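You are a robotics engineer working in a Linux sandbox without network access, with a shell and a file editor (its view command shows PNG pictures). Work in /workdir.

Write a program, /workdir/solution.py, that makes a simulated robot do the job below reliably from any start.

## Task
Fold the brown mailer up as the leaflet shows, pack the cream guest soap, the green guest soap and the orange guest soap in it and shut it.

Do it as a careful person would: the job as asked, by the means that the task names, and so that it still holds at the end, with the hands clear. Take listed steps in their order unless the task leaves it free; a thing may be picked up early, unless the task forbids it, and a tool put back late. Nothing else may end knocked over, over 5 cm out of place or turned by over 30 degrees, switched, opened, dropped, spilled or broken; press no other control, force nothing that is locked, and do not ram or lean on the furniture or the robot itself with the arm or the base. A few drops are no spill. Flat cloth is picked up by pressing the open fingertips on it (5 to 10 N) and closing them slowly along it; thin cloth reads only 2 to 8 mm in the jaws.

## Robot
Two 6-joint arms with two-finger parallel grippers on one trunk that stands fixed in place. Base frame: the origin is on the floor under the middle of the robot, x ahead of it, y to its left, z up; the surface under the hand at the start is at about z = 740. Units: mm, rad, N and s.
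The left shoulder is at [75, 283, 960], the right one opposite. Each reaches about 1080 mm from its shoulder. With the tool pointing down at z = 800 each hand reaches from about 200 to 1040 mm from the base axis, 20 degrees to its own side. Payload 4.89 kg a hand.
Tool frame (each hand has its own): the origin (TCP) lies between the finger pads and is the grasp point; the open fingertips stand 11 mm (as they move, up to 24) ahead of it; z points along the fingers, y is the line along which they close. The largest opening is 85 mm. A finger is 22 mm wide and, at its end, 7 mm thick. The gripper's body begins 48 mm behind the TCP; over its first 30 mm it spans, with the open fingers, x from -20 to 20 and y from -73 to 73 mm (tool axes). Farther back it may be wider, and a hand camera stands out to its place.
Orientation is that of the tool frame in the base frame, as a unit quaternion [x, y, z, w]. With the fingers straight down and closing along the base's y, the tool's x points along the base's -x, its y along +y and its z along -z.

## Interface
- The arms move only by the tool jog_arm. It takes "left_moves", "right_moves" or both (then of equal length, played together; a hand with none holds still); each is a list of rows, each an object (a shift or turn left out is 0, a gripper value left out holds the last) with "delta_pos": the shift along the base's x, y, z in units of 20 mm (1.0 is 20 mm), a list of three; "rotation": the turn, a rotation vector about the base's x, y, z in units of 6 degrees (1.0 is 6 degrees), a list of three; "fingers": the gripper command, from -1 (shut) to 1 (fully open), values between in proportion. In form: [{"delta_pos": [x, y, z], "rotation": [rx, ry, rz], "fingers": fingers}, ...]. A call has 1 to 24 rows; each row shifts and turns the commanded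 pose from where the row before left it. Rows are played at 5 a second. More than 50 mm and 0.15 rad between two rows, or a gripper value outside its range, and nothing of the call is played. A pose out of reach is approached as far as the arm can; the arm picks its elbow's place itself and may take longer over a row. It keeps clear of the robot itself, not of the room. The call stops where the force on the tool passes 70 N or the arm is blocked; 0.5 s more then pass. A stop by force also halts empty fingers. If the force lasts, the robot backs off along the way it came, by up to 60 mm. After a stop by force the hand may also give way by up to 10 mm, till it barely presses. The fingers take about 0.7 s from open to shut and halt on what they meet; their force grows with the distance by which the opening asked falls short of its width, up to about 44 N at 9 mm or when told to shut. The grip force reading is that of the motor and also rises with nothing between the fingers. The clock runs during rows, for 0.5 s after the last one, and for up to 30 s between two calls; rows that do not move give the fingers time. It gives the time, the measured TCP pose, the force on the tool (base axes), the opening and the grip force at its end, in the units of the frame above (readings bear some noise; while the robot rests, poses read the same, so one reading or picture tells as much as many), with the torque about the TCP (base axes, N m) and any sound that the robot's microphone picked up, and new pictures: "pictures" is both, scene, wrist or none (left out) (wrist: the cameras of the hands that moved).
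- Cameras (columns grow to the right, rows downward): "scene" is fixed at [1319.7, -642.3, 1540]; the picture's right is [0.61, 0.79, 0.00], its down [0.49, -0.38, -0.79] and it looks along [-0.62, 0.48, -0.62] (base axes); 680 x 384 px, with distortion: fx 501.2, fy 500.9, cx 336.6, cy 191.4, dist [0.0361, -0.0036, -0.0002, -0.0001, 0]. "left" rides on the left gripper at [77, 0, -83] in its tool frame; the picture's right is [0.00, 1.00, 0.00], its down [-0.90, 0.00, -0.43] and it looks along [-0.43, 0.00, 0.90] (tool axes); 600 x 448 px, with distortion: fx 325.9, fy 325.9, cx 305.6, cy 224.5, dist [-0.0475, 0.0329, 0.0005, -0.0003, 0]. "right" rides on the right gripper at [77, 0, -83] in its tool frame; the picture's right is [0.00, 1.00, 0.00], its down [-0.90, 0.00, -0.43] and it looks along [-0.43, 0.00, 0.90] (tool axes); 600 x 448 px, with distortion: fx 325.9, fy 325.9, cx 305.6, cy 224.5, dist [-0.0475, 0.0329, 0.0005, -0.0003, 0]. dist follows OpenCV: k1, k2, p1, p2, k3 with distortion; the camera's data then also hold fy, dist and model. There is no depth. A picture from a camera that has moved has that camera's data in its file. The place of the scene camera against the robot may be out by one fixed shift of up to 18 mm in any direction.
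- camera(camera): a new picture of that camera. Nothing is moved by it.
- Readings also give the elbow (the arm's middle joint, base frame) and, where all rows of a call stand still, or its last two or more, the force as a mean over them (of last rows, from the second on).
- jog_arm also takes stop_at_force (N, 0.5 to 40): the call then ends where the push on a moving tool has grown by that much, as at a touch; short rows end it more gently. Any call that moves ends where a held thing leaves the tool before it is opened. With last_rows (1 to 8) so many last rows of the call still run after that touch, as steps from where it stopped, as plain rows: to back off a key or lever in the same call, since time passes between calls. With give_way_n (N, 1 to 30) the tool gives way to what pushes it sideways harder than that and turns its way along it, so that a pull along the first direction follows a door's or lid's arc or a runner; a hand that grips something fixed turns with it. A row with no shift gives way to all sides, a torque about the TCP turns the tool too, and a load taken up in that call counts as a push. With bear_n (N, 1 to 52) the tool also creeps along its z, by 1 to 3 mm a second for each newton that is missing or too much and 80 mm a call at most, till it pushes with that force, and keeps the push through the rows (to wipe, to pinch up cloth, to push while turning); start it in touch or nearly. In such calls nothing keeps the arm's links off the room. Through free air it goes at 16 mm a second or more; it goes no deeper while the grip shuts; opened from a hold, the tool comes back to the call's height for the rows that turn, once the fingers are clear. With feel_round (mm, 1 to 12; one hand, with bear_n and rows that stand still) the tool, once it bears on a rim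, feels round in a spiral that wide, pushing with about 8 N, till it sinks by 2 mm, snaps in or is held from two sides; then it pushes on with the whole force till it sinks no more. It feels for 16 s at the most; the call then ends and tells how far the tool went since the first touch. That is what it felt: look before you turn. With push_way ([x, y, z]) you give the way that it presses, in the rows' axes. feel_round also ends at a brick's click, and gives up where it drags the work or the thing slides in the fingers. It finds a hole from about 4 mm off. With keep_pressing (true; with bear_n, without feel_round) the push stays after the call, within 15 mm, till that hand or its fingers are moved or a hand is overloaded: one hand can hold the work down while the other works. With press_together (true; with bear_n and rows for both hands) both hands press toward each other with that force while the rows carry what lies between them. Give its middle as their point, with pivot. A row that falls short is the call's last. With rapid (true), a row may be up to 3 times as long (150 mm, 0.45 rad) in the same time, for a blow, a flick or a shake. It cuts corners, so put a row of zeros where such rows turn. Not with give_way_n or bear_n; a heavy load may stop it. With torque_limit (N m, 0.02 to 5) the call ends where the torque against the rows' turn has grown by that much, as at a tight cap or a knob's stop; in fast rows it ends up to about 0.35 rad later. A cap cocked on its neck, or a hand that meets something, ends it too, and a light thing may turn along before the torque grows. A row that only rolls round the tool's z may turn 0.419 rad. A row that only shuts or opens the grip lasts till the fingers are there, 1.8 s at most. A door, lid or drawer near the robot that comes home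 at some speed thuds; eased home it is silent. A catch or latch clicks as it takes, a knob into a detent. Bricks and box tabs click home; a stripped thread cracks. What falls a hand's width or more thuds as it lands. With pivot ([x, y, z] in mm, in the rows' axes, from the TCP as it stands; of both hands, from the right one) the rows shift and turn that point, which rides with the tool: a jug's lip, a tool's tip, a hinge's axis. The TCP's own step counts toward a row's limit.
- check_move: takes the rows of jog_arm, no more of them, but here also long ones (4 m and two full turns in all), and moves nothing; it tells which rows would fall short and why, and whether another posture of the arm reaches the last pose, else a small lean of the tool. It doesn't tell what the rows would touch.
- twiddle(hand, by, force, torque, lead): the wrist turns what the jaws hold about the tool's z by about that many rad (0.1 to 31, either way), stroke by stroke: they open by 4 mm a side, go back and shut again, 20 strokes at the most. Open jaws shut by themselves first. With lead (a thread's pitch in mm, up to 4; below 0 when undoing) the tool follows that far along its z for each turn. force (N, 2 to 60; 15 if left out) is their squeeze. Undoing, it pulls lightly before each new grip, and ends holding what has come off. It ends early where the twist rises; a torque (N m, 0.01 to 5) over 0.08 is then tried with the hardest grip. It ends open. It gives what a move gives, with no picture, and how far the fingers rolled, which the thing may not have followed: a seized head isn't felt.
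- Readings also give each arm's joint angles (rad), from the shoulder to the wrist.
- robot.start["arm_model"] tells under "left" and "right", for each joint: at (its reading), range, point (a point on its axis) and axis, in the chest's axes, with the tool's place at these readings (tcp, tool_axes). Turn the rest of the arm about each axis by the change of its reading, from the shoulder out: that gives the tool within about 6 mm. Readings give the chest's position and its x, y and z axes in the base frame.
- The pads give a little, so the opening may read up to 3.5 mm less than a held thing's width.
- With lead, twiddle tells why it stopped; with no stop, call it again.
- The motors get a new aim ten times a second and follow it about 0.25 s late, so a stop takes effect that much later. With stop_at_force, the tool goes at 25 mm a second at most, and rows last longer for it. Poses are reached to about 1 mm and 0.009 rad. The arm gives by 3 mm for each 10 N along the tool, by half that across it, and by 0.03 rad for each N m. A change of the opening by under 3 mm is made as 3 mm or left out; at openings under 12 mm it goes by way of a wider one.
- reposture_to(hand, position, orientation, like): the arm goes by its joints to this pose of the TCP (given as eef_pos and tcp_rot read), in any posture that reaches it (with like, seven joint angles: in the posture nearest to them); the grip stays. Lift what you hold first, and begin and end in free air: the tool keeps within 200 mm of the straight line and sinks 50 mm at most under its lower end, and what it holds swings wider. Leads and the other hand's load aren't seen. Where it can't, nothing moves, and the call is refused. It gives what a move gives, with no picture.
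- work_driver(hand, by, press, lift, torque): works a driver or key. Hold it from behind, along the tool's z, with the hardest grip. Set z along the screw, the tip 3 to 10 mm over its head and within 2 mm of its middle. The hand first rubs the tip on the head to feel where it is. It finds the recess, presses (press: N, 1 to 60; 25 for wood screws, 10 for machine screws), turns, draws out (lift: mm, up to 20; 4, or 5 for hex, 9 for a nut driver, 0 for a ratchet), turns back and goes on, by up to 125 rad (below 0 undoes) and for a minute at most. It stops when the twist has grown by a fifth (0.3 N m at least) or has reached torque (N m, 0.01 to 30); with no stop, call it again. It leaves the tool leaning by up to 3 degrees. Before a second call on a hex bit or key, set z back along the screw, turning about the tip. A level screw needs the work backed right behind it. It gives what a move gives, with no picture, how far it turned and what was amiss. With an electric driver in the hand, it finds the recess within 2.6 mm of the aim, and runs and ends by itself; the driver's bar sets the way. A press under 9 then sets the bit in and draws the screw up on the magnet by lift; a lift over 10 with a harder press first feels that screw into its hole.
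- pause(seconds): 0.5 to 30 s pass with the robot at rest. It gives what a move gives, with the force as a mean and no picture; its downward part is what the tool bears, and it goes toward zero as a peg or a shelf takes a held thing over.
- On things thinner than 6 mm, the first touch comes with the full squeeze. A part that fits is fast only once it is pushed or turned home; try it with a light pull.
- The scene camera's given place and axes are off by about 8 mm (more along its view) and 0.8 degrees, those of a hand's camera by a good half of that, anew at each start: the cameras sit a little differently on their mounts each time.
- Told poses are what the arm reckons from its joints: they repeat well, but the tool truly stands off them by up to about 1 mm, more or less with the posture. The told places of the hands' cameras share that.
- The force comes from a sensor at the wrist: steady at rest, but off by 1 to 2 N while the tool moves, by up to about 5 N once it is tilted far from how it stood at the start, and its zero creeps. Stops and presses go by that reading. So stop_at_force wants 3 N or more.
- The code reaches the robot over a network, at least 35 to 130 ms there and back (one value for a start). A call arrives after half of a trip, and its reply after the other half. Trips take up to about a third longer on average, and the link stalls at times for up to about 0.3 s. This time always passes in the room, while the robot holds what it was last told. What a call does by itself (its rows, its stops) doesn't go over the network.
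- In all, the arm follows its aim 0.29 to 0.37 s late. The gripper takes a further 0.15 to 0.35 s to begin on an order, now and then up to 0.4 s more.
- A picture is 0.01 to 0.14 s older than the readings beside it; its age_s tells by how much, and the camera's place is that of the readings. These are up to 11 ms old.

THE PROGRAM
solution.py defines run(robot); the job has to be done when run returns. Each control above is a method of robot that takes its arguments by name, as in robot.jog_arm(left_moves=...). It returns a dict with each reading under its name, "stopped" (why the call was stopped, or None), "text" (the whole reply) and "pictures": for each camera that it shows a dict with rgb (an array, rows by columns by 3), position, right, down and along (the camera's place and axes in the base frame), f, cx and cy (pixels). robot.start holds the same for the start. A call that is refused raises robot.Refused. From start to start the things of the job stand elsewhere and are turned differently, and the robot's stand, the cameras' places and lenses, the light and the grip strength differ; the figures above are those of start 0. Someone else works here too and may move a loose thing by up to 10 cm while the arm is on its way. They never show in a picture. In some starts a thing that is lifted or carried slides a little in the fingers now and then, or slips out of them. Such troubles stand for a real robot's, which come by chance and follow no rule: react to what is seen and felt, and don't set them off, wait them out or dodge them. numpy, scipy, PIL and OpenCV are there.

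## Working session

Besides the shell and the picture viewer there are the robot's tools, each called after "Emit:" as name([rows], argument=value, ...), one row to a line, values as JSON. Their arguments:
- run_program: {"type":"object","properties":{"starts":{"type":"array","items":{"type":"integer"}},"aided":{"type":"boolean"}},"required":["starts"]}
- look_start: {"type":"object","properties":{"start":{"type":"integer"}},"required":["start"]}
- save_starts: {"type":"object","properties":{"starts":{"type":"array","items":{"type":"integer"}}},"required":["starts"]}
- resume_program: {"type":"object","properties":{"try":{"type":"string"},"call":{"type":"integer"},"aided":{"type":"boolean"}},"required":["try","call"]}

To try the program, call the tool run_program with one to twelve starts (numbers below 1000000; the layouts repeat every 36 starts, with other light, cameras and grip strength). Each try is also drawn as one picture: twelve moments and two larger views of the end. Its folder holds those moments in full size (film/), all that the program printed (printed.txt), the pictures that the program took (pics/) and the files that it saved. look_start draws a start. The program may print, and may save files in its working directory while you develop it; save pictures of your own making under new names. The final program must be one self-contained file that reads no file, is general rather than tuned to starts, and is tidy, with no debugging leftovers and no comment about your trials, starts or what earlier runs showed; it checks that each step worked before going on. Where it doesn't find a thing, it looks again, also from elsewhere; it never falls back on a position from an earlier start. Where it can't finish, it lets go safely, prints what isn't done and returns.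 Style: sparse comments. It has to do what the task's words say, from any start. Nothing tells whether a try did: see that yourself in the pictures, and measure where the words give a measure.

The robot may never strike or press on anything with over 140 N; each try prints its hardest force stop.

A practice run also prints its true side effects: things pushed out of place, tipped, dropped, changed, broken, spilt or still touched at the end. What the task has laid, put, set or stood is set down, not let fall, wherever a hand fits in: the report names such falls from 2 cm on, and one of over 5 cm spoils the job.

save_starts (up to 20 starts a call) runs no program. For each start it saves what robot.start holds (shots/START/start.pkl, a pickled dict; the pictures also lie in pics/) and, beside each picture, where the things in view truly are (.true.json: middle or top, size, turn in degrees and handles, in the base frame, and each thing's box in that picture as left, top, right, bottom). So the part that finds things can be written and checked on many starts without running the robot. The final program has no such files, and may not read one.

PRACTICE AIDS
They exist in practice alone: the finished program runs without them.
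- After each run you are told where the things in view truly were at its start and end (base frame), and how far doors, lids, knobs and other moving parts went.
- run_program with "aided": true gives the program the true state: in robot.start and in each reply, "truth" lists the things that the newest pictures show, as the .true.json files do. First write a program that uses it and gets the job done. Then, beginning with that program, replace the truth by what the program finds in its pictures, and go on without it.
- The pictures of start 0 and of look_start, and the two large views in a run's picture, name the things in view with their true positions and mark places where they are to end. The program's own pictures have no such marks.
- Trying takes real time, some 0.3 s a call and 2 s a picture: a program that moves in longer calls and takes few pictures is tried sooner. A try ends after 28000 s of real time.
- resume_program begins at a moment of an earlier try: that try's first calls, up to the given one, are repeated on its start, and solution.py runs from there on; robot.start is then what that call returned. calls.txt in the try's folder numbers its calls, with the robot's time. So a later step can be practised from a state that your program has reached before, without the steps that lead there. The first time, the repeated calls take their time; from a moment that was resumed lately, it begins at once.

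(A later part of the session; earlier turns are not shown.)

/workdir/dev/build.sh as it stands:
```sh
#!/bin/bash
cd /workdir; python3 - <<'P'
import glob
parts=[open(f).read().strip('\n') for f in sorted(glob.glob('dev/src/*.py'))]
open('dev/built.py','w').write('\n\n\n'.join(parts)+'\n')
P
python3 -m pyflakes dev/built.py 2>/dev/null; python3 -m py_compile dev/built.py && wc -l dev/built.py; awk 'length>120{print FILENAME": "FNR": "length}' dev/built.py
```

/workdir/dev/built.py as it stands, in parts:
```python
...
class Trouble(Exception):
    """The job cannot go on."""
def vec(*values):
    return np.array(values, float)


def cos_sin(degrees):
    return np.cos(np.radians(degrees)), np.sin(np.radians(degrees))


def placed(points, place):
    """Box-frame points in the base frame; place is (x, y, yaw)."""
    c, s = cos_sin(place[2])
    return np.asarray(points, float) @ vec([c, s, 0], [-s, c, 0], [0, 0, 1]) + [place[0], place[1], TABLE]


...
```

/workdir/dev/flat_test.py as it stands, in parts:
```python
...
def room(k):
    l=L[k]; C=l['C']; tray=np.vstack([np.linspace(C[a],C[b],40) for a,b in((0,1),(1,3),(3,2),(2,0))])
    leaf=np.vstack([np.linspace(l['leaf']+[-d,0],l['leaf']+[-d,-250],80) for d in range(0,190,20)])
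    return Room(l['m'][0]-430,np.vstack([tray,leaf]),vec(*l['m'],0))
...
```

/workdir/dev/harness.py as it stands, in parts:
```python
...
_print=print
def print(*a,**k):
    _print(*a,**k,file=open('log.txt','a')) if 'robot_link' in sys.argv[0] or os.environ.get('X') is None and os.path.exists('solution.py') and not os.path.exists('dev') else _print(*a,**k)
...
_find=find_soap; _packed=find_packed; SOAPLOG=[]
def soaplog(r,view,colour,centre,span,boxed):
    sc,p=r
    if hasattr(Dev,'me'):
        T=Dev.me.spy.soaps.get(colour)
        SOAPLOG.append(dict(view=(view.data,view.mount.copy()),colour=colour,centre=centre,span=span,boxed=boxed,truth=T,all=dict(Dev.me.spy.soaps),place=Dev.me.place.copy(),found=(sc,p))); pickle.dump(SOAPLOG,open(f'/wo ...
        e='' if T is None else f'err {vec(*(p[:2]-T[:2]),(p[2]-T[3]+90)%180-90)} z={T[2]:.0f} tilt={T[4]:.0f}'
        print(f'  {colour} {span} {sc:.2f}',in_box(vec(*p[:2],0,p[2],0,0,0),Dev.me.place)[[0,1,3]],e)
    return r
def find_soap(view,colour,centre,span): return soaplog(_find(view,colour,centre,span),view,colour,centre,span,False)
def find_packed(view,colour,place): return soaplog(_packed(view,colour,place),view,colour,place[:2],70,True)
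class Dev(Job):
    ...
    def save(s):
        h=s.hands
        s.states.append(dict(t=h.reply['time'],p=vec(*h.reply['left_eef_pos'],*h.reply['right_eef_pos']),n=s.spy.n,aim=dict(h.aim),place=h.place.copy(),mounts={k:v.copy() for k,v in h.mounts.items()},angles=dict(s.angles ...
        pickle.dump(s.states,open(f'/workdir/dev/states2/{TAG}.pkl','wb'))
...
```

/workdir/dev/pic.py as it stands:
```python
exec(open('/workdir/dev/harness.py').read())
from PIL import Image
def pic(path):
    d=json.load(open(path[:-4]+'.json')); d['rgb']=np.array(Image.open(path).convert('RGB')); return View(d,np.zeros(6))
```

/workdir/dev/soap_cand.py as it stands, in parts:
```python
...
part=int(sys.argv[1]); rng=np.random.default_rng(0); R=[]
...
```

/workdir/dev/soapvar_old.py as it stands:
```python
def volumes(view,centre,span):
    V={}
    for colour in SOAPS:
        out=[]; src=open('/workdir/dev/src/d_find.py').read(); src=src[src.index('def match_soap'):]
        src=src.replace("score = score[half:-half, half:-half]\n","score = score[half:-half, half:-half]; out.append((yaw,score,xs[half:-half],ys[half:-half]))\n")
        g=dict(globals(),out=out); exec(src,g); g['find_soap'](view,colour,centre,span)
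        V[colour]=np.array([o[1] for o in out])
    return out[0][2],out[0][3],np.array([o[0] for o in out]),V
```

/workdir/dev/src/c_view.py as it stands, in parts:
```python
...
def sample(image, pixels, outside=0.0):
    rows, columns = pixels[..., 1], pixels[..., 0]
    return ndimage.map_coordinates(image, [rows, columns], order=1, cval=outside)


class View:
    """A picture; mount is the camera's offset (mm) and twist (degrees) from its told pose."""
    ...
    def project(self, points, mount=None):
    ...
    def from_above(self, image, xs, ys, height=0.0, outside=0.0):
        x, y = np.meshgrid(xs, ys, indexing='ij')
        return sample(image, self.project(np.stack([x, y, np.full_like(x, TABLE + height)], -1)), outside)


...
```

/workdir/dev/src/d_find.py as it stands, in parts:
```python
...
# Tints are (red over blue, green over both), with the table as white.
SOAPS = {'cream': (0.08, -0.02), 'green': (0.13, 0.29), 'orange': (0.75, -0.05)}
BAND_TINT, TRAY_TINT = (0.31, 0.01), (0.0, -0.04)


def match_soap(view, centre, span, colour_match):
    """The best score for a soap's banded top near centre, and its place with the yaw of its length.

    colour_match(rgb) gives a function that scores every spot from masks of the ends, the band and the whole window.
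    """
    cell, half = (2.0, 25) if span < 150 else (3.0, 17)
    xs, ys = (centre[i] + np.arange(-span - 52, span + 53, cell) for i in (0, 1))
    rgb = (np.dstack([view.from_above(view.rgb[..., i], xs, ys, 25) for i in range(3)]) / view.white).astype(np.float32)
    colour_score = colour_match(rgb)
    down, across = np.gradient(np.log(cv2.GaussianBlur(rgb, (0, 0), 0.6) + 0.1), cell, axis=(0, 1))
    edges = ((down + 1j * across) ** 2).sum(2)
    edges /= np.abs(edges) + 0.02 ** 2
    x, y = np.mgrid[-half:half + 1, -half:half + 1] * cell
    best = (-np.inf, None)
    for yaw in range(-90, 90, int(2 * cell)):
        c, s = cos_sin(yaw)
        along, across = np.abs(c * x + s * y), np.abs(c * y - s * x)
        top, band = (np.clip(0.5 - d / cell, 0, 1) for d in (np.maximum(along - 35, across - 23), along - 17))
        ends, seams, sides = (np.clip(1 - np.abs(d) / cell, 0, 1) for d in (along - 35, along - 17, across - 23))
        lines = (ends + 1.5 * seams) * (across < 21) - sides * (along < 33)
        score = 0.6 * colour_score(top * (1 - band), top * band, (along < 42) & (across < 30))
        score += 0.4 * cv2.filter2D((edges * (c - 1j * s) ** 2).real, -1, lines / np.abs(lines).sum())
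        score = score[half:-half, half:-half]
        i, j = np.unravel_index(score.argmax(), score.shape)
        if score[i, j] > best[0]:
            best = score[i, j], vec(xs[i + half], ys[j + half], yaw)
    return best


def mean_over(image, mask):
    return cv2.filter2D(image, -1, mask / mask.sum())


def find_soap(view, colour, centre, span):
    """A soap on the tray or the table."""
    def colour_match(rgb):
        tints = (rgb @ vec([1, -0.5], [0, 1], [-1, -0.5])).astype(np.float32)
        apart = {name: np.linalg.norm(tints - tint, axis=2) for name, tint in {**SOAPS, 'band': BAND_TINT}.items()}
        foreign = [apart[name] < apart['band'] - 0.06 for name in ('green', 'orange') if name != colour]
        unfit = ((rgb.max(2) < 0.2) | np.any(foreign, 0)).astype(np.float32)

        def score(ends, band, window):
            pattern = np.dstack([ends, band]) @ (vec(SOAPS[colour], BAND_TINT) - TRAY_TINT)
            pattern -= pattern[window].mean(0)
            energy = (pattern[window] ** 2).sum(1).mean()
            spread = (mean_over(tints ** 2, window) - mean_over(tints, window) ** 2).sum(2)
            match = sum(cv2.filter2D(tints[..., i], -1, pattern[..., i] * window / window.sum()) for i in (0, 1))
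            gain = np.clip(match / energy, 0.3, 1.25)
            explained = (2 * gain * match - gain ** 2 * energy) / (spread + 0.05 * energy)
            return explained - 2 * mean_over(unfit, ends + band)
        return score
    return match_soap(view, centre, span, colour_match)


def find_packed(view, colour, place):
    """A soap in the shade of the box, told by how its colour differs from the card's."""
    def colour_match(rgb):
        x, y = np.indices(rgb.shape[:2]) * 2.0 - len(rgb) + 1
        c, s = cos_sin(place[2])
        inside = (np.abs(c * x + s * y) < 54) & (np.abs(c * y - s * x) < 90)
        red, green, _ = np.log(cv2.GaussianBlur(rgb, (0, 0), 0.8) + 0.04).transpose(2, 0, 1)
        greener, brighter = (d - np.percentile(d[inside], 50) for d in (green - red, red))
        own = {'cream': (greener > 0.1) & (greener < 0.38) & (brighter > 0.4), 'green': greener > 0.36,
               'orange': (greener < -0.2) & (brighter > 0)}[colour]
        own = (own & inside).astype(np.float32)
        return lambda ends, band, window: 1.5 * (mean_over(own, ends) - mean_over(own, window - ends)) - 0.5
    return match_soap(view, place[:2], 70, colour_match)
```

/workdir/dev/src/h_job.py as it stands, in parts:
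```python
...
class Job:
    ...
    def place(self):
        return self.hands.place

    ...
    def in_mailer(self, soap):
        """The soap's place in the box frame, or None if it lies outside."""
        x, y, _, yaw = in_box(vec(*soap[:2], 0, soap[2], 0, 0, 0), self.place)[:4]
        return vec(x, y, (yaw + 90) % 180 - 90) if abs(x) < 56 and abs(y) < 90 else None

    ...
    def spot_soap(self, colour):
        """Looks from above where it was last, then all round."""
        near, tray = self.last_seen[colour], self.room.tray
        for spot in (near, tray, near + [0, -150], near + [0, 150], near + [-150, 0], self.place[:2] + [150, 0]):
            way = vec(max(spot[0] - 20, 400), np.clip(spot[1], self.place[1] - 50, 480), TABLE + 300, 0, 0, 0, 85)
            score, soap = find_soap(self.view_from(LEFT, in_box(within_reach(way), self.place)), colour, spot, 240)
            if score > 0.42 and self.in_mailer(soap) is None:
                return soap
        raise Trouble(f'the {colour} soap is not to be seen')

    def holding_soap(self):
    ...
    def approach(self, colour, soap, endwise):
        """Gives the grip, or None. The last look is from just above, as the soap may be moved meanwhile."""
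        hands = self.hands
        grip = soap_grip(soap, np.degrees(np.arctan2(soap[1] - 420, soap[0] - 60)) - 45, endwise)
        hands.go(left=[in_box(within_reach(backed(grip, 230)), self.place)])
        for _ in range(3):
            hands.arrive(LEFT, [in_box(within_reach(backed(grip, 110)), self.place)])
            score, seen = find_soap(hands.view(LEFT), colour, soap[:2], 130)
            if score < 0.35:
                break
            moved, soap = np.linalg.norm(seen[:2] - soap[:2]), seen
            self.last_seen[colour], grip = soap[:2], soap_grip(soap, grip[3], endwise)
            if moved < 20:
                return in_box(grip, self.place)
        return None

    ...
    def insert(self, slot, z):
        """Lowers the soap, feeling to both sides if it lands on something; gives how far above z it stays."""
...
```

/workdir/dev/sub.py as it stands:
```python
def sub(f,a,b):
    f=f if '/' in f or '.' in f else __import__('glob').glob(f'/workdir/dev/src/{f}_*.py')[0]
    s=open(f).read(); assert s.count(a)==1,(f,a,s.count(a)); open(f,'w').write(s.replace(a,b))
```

```bash
cd /workdir; python3 - <<'EOF'
import sys; sys.path.insert(0,'dev')
from sub import sub
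sub('d','''SOAPS = {'cream': (0.08, -0.02), 'green': (0.13, 0.29), 'orange': (0.75, -0.05)}
BAND_TINT, TRAY_TINT = (0.31, 0.01), (0.0, -0.04)


def match_soap(view, centre, span, colour_match):
''','''# For each soap: the step in tint from its paper band to its ends, and the limits of the ends' tint.
SOAPS = {
    'cream': (vec(-0.19, -0.025), ((-1, -1), (0.25, 0.04))),
    'green': (vec(-0.16, 0.18), ((-1, 0.16), (0.25, 1))),
    'orange': (vec(0.25, -0.05), ((0.42, -1), (2, 0.05))),
}
BAND_LIMITS = (0.15, -1), (0.35, 0.07)


def match_soap(view, centre, span, colour_match, likely_yaw=None):
''')
sub('d','''        score = score[half:-half, half:-half]
''','''        score = score[half:-half, half:-half] - (0 if likely_yaw is None else 0.04 * cos_sin(yaw - likely_yaw)[1] ** 2)
''')
s=open('dev/src/d_find.py').read()
a=s.index('def find_soap'); b=s.index('def find_packed')
s=s[:a]+'''def find_soap(view, colour, centre, span, likely_yaw=None):
    """A soap on the tray or the table: its ends, its band and the ground round it each have an even tint."""
    step, limits = SOAPS[colour]
    size = np.linalg.norm(step)

    def colour_match(rgb):
        tints = (rgb @ vec([1, -0.5], [0, 1], [-1, -0.5])).astype(np.float32)
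        power, dark = (tints ** 2).sum(2), (rgb.max(2) < 0.2).astype(np.float32)

        def score(ends, band, window):
            parts = ends, band, window - ends - band
            means = [mean_over(tints, part) for part in parts]
            even = sum((mean ** 2).sum(2) * part.sum() for mean, part in zip(means, parts)) / window.sum()
            mottle = np.sqrt(np.maximum(mean_over(power, window) - even, 0)) / size
            contrast = np.minimum((means[0] - means[1]) @ step / size ** 2, 1)
            stray = sum(np.abs(mean - np.clip(mean, *ok)).sum(2) for mean, ok in zip(means, (limits, BAND_LIMITS)))
            return 0.4 * contrast - 0.45 * mottle - 2.5 * stray - 4 * mean_over(dark, ends + band)
        return score
    return match_soap(view, centre, span, colour_match, likely_yaw)


'''+s[b:]
open('dev/src/d_find.py','w').write(s)
sub('h','''        """Looks from above where it was last, then all round."""
        near, tray = self.last_seen[colour], self.room.tray
''','''        """Looks from above where it was last, then all round; a doubtful match serves only if there is no better."""
        near, tray = self.last_seen[colour], self.room.tray
        best = (0.2, None)
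''')
sub('h','''            if score > 0.42 and self.in_mailer(soap) is None:
                return soap
        raise Trouble(f'the {colour} soap is not to be seen')
''','''            if score > best[0] and self.in_mailer(soap) is None:
                best = score, soap
                if score > 0.27:
                    break
        if best[1] is None:
            raise Trouble(f'the {colour} soap is not to be seen')
        return best[1]
''')
sub('h','''colour, soap[:2], 130)
            if score < 0.35:''','''colour, soap[:2], 130, soap[2])
            if score < 0.19:''')
s=open('dev/harness.py').read()
s=s.replace("def find_soap(view,colour,centre,span): return soaplog(_find(view,colour,centre,span),","def find_soap(view,colour,centre,span,yaw=None): return soaplog(_find(view,colour,centre,span,yaw),")
open('dev/harness.py','w').write(s)
EOF
cat dev/packed_test.py; cat > dev/soap_full.py <<'EOF'
exec(open('/workdir/dev/pic.py').read())
cv2.setNumThreads(1); part=int(sys.argv[1]); rng=np.random.default_rng(1); out=[]
for i,f in enumerate(sorted(glob.glob('dev/soapset/*.pkl'))):
    cast=rng.uniform(-1,1,3); u=rng.random()
    if i%2!=part or (i//2%2 and i<520): continue
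    e=pickle.load(open(f,'rb')); d=dict(e['data']); aug=u<.35 and i<520
    if aug: d['rgb']=np.clip(d['rgb']*(238+u*75)/View(d,e['mount']).white[1]*(1+.04*cast),0,255).astype(np.uint8)
    v=View(d,e['mount'])
    for c in SOAPS:
        t0=time.time(); sc,p=_find(v,c,e['centre'],e['span']); T=e['T'].get(c); vis=False; err=vec(999,999,99)
        if T is not None:
            pts=placed([(a,b,26) for a in range(-32,33,8) for b in range(-20,21,8)],(*T[:2],T[3]))
            vis=(sample(v.rgb.max(2),v.project(pts))>.1*v.rgb.max()).all() and T[2]>754.5 and np.abs(T[:2]-e['centre']).max()<e['span']
            err=vec(*(p[:2]-T[:2]),(p[2]-T[3]+90)%180-90)
        out.append((f[-8:-4],e['tag'][:4],aug,e['span'],c,vis,sc,err,time.time()-t0))
pickle.dump(out,open(f'/tmp/full_{part}.pkl','wb')); _print('done')
EOF
for i in 0 1; do nohup dev/py dev/soap_full.py $i > /tmp/full$i.log 2>&1 & done; sleep 20; cat /tmp/full?.log
```

```text
exec(open('/workdir/dev/harness.py').read())
from PIL import Image
rows=[]; tiles=[]
for f in sorted(glob.glob('/workdir/runs/0[6-9]*/log.txt')):
    tag=open(f).readline().split()[1]; p=f'/workdir/dev/data/soap{tag}.pkl'
    if not os.path.exists(p): continue
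    o=[]
    for e in pickle.load(open(p,'rb')):
        if not e['boxed'] or e['truth'] is None: continue
        V=View(*e['view']); sc,s=_packed(V,e['colour'],e['place']); T=e['truth']
        inside=np.linalg.norm(T[:2]-e['place'][:2])<90
        err=np.abs(s[:2]-T[:2]).max()
        rows.append((e['colour'],inside,sc,err,f[14:26]))
        if inside and e['colour']=='cream' and not o:
            o.append(1); xs,ys=(e['place'][i]+np.arange(-n,n,1.0) for i,n in ((0,70),(1,110)))
            im=np.dstack([V.from_above(V.rgb[...,i],xs,ys,25) for i in range(3)]); tiles.append((sc,im))
for c in SOAPS:
    a=sorted([r for r in rows if r[0]==c and r[1]],key=lambda r:r[2]); b=sorted([r for r in rows if r[0]==c and not r[1]],key=lambda r:-r[2])
    _print(c,len(a),'low',[(round(r[2],2),r[4][-4:]) for r in a[:6]],'maxerr',round(max(r[3] for r in a),1),'| absent',len(b),[round(r[2],2) for r in b[:5]])
tiles.sort(key=lambda t:t[0]); T=[t[1] for t in tiles[:6]+tiles[-2:]]
Image.fromarray(np.clip(np.vstack([np.hstack(T[:4]),np.hstack(T[4:])]),0,255).astype('uint8')).save('/workdir/v/packed.png')
```

```bash
cd /workdir; for i in $(seq 110); do pgrep -f soap_full.py >/dev/null || break; sleep 5; done; cat /tmp/full?.log; cat > dev/soap_full2.py <<'EOF'
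import pickle,numpy as np
np.set_printoptions(precision=2,suppress=True,linewidth=200)
O=pickle.load(open('/tmp/full_0.pkl','rb'))+pickle.load(open('/tmp/full_1.pkl','rb'))
print(len(O),np.mean([o[8] for o in O]))
for c in ('cream','green','orange'):
    V=[o for o in O if o[4]==c and o[5]]; ok=lambda o:np.hypot(*o[7][:2])<(30 if o[1]=='shot' else 12) and abs(o[7][2])<15
    print(c,len(V),np.sort([o[6] for o in V if ok(o)])[:6],'wrong',[(o[0],o[1],o[2],o[3],round(o[6],2),o[7]) for o in V if not ok(o)])
    print('  absent',sorted([(round(o[6],2),o[0]) for o in O if o[4]==c and not o[5] and np.hypot(*o[7][:2])>40])[::-1][:8])
    print('  near err',np.abs([o[7] for o in V if o[3]<150 and ok(o)]).max(0))
print([(o[0],o[3],o[4][0],round(o[6],2),o[7].round()) for o in O if o[1]=='1008' and o[4]=='cream'])
EOF
dev/py dev/soap_full2.py
```

```text
done
done
822 0.6513041167943727
cream 131 [0.2  0.27 0.29 0.3  0.3  0.3 ] wrong [('0292', '433_', True, 240, np.float64(0.23), array([  2.28, -10.13, -87.  ])), ('0369', '73_1', False, 130, np.float64(0.35), array([-5.98, 10.04, 87.  ]))]
  absent [(np.float64(0.22), '0505'), (np.float64(0.22), '0457'), (np.float64(0.22), '0145'), (np.float64(0.21), '0181'), (np.float64(0.2), '0469'), (np.float64(0.2), '0345'), (np.float64(0.2), '0308'), (np.float64(0.19), '0384')]
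  near err [2.17 2.54 5.  ]
green 198 [0.23 0.26 0.27 0.29 0.29 0.31] wrong []
  absent [(np.float64(0.07), '0376'), (np.float64(0.02), '0377'), (np.float64(-0.05), '0213'), (np.float64(-0.05), '0164'), (np.float64(-0.06), '0488'), (np.float64(-0.06), '0328'), (np.float64(-0.06), '0316'), (np.float64(-0.07), '0329')]
  near err [3.72 3.26 3.  ]
orange 240 [0.21 0.25 0.26 0.26 0.26 0.26] wrong []
  absent [(np.float64(-0.02), '0068'), (np.float64(-0.04), '0089'), (np.float64(-0.08), '0532'), (np.float64(-0.14), '0297'), (np.float64(-0.18), '0531'), (np.float64(-0.21), '0533'), (np.float64(-0.24), '0296'), (np.float64(-0.36), '0530')]
  near err [3.4  3.07 2.  ]
[('0526', 240, 'c', np.float64(0.34), array([ 4., -2.,  2.])), ('0528', 240, 'c', np.float64(0.38), array([ 7., -2.,  2.])), ('0530', 240, 'c', np.float64(0.34), array([4., 1., 2.])), ('0532', 240, 'c', np.float64(0.3), array([ 4., -2.,  2.])), ('0527', 240, 'c', np.float64(0.33), array([4., 1., 2.])), ('0529', 130, 'c', np.float64(0.39), array([ 2., -2.,  2.])), ('0531', 240, 'c', np.float64(0.13), array([-2., -2., -4.])), ('0533', 240, 'c', np.float64(0.08), array([-266., -134.,   80.]))]
```

```bash
cd /workdir; cat > dev/packed_test2.py <<'EOF'
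exec(open('/workdir/dev/pic.py').read())
rows=[]; rng=np.random.default_rng(0); tiles=[]; seen=set()
for p in sorted(glob.glob('/workdir/dev/data/soap*.pkl')):
    for e in pickle.load(open(p,'rb')):
        if not e['boxed'] or e['truth'] is None: continue
        T=e['truth']; inside=np.linalg.norm(T[:2]-e['place'][:2])<90
        if not inside and rng.random()<.5: continue
        for mode,level in (('n',0),('hi',rng.uniform(245,275)),('lo',rng.uniform(95,130))):
            d=dict(e['view'][0]); V=View(*e['view'])
            if level:
                if level<200 and rng.random()<.5: continue
                d['rgb']=np.clip(d['rgb']*level/V.white[1]*(1+.05*rng.uniform(-1,1,3)),0,255).astype(np.uint8); V=View(d,e['view'][1])
            sc,s=_packed(V,e['colour'],e['place']); rows.append((e['colour'],inside,sc,np.abs(s[:2]-T[:2]).max(),mode,p[-13:-4]))
            if inside and e['colour']=='cream':
                xs,ys=(e['place'][i]+np.arange(-n,n,1.0) for i,n in ((0,70),(1,110))); tiles.append((sc,np.dstack([V.from_above(V.rgb[...,i],xs,ys,25) for i in range(3)])))
for m in ('n','hi','lo'):
  for c in SOAPS:
    a=sorted([r for r in rows if r[0]==c and r[1] and r[4]==m],key=lambda r:r[2]); b=sorted([r for r in rows if r[0]==c and not r[1] and r[4]==m],key=lambda r:-r[2])
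    _print(m,c,len(a),'low',[float(round(r[2],2)) for r in a[:6]],'maxerr',round(max(r[3] for r in a),1),'| absent',len(b),[float(round(r[2],2)) for r in b[:5]])
tiles.sort(key=lambda t:t[0]); T=[t[1] for t in tiles[:6]+tiles[-2:]]
Image.fromarray(np.clip(np.vstack([np.hstack(T[:4]),np.hstack(T[4:])]),0,255).astype('uint8')).save('/tmp/m.png')
EOF
time timeout 550 dev/py dev/packed_test2.py
```

```text
Traceback (most recent call last):
  File "<string>", line 1, in <module>
    import sys; sys.path.insert(0,'dev'); sys.argv=sys.argv[1:]; __name__='__main__'; exec(open('dev/packed_test2.py').read())
                                                                                      ~~~~^^^^^^^^^^^^^^^^^^^^^^^^^^^^^^^^^^^^
  File "<string>", line 5, in <module>
KeyError: 'boxed'

real	0m0.504s
user	0m0.656s
sys	0m0.036s
```

```bash
cd /workdir; sed -i "s/if not e\['boxed'\]/if not e.get('boxed') or 'place' not in e/" dev/packed_test2.py; time timeout 550 dev/py dev/packed_test2.py
```

```text
n cream 136 low [0.6299999952316284, 0.6399999856948853, 0.6600000262260437, 0.6600000262260437, 0.6800000071525574, 0.6800000071525574] maxerr 3.8 | absent 38 [0.11999999731779099, 0.11999999731779099, 0.10999999940395355, 0.10000000149011612, 0.10000000149011612]
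n green 136 low [0.7200000286102295, 0.7200000286102295, 0.7200000286102295, 0.7200000286102295, 0.7200000286102295, 0.7200000286102295] maxerr 3.3 | absent 33 [0.05000000074505806, 0.03999999910593033, 0.03999999910593033, 0.03999999910593033, 0.03999999910593033]
n orange 67 low [0.5600000023841858, 0.5899999737739563, 0.6800000071525574, 0.6800000071525574, 0.6899999976158142, 0.6899999976158142] maxerr 2.5 | absent 36 [0.05000000074505806, 0.03999999910593033, 0.03999999910593033, 0.03999999910593033, 0.029999999329447746]
hi cream 136 low [0.2199999988079071, 0.3100000023841858, 0.3100000023841858, 0.38999998569488525, 0.41999998688697815, 0.4399999976158142] maxerr 3.5 | absent 38 [0.12999999523162842, 0.12999999523162842, 0.10999999940395355, 0.10999999940395355, 0.10000000149011612]
hi green 136 low [0.7200000286102295, 0.7200000286102295, 0.7200000286102295, 0.7200000286102295, 0.7300000190734863, 0.7300000190734863] maxerr 3.3 | absent 33 [0.49000000953674316, 0.3199999928474426, 0.20999999344348907, 0.20000000298023224, 0.1599999964237213]
hi orange 67 low [0.5600000023841858, 0.5899999737739563, 0.6499999761581421, 0.6800000071525574, 0.6800000071525574, 0.6800000071525574] maxerr 2.5 | absent 36 [0.03999999910593033, 0.03999999910593033, 0.03999999910593033, 0.03999999910593033, 0.029999999329447746]
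lo cream 67 low [0.5899999737739563, 0.6299999952316284, 0.6800000071525574, 0.6800000071525574, 0.6800000071525574, 0.6800000071525574] maxerr 2.9 | absent 21 [0.11999999731779099, 0.11999999731779099, 0.10999999940395355, 0.10999999940395355, 0.029999999329447746]
lo green 71 low [0.7200000286102295, 0.7300000190734863, 0.7300000190734863, 0.7300000190734863, 0.7300000190734863, 0.7300000190734863] maxerr 3.3 | absent 18 [0.05000000074505806, 0.029999999329447746, 0.029999999329447746, 0.029999999329447746, 0.029999999329447746]
lo orange 37 low [0.6000000238418579, 0.6800000071525574, 0.6800000071525574, 0.6800000071525574, 0.699999988079071, 0.699999988079071] maxerr 2.5 | absent 23 [0.05000000074505806, 0.03999999910593033, 0.03999999910593033, 0.03999999910593033, 0.029999999329447746]
real	3m46.013s
user	3m43.126s
sys	0m2.007s
```

```bash
cd /workdir; cat > dev/packed_feat.py <<'EOF'
exec(open('/workdir/dev/pic.py').read())
np.set_printoptions(precision=2)
rows={}; rng=np.random.default_rng(0)
for p in sorted(glob.glob('/workdir/dev/data/soap*.pkl')):
    for e in pickle.load(open(p,'rb')):
        if not e.get('boxed') or 'place' not in e or e['truth'] is None: continue
        T=e['truth']; place=e['place']
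        if np.linalg.norm(T[:2]-place[:2])>90: continue
        for mode,level in (('n',0),('hi',rng.uniform(245,275))):
            d=dict(e['view'][0]); V=View(*e['view'])
            if level: d['rgb']=np.clip(d['rgb']*level/V.white[1]*(1+.05*rng.uniform(-1,1,3)),0,255).astype(np.uint8); V=View(d,e['view'][1])
            def at(pts,pl): return np.log(np.stack([sample(V.rgb[...,i],V.project(placed(pts,pl))) for i in range(3)],1)/V.white+.04)
            I=at([(a,b,25) for a in range(-52,53,4) for b in range(-88,89,4)],place); ref=np.median(I[:,1]-I[:,0]),np.median(I[:,0])
            for k,xs in ((e['colour'],(22,26,30)),(e['colour'],(-22,-26,-30)),('band',(-12,0,12))):
                E=at([(a,b,25) for a in xs for b in range(-18,19,6)],(*T[:2],T[3])); rows.setdefault((k,mode),[]).append((np.median(E[:,1]-E[:,0])-ref[0],np.median(E[:,0])-ref[1],np.median(E[:,1]-E[:,0])))
for k in sorted(rows): _print(k,*np.percentile(rows[k],[0,2,50,98,100],axis=0).T)
EOF
time timeout 550 dev/py dev/packed_feat.py
```

```text
('band', 'hi') [-0.06 -0.04  0.01  0.1   0.11] [0.05 0.29 0.55 0.83 1.03] [-0.46 -0.38 -0.27 -0.17 -0.13]
('band', 'n') [-0.06 -0.04  0.01  0.09  0.1 ] [0.06 0.29 0.54 0.82 1.02] [-0.34 -0.33 -0.27 -0.2  -0.15]
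('cream', 'hi') [0.13 0.14 0.21 0.36 0.45] [0.53 0.68 1.11 1.39 1.45] [-0.31 -0.21 -0.06  0.01  0.04]
('cream', 'n') [0.13 0.14 0.21 0.31 0.33] [0.53 0.67 1.13 1.48 1.54] [-0.15 -0.14 -0.08 -0.04  0.01]
('green', 'hi') [0.42 0.46 0.56 0.62 0.67] [-0.61 -0.5   0.18  0.96  1.01] [0.12 0.16 0.28 0.41 0.44]
('green', 'n') [0.42 0.46 0.55 0.62 0.66] [-0.6  -0.49  0.18  0.96  1.01] [0.18 0.2  0.28 0.35 0.4 ]
('orange', 'hi') [-0.59 -0.54 -0.46 -0.34 -0.2 ] [0.14 0.25 0.5  0.79 1.11] [-0.95 -0.87 -0.74 -0.57 -0.4 ]
('orange', 'n') [-0.58 -0.53 -0.46 -0.34 -0.2 ] [0.14 0.25 0.5  0.79 1.11] [-0.87 -0.82 -0.73 -0.58 -0.4 ]
real	0m20.510s
user	0m19.404s
sys	0m1.095s
```

```bash
cd /workdir; python3 - <<'EOF'
import sys; sys.path.insert(0,'dev')
from sub import sub
sub('d','''        own = {'cream': (greener > 0.1) & (greener < 0.38) & (brighter > 0.4), 'green': greener > 0.36,
               'orange': (greener < -0.2) & (brighter > 0)}[colour]
''','''        own = {'cream': (greener > 0.1) & (green < red + 0.09) & (brighter > 0.4),
               'green': (greener > 0.3) & (green > red + 0.09),
               'orange': (greener < -0.2) & (brighter > 0)}[colour]
''')
EOF
sed -i 's/float(round(r\[2\],2))/round(float(r[2]),2)/g' dev/packed_test2.py; time timeout 550 dev/py dev/packed_test2.py
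```

```text
n cream 136 low [0.63, 0.64, 0.66, 0.66, 0.68, 0.68] maxerr 3.8 | absent 38 [0.12, 0.12, 0.11, 0.1, 0.1]
n green 136 low [0.71, 0.71, 0.71, 0.72, 0.72, 0.72] maxerr 3.7 | absent 33 [0.05, 0.04, 0.04, 0.04, 0.04]
n orange 67 low [0.56, 0.59, 0.68, 0.68, 0.69, 0.69] maxerr 2.5 | absent 36 [0.05, 0.04, 0.04, 0.04, 0.03]
hi cream 136 low [0.59, 0.64, 0.65, 0.66, 0.66, 0.67] maxerr 3.5 | absent 38 [0.13, 0.13, 0.11, 0.11, 0.1]
hi green 136 low [0.37, 0.4, 0.51, 0.58, 0.58, 0.62] maxerr 3.6 | absent 33 [0.04, 0.04, 0.04, 0.04, 0.03]
hi orange 67 low [0.56, 0.59, 0.65, 0.68, 0.68, 0.68] maxerr 2.5 | absent 36 [0.04, 0.04, 0.04, 0.04, 0.03]
lo cream 67 low [0.59, 0.63, 0.68, 0.68, 0.68, 0.68] maxerr 2.9 | absent 21 [0.12, 0.12, 0.11, 0.11, 0.03]
lo green 71 low [0.71, 0.71, 0.73, 0.73, 0.73, 0.73] maxerr 3.3 | absent 18 [0.05, 0.03, 0.03, 0.03, 0.03]
lo orange 37 low [0.6, 0.68, 0.68, 0.68, 0.7, 0.7] maxerr 2.5 | absent 23 [0.05, 0.04, 0.04, 0.04, 0.03]
real	3m49.043s
user	3m46.364s
sys	0m1.819s
```

```bash
cd /workdir; python3 - <<'EOF'
import sys; sys.path.insert(0,'dev')
from sub import sub
sub('d',"(green > red + 0.09)","(green > red + 0.06)")
sub('h',"if score > 0.35 and self.in_mailer","if score > 0.28 and self.in_mailer")
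EOF
dev/build.sh; cp dev/built.py solution.py; awk 'length>120' solution.py; python3 -m pyflakes solution.py 2>&1 | head
```

```text
1433 dev/built.py
python3.13: No module named pyflakes
```

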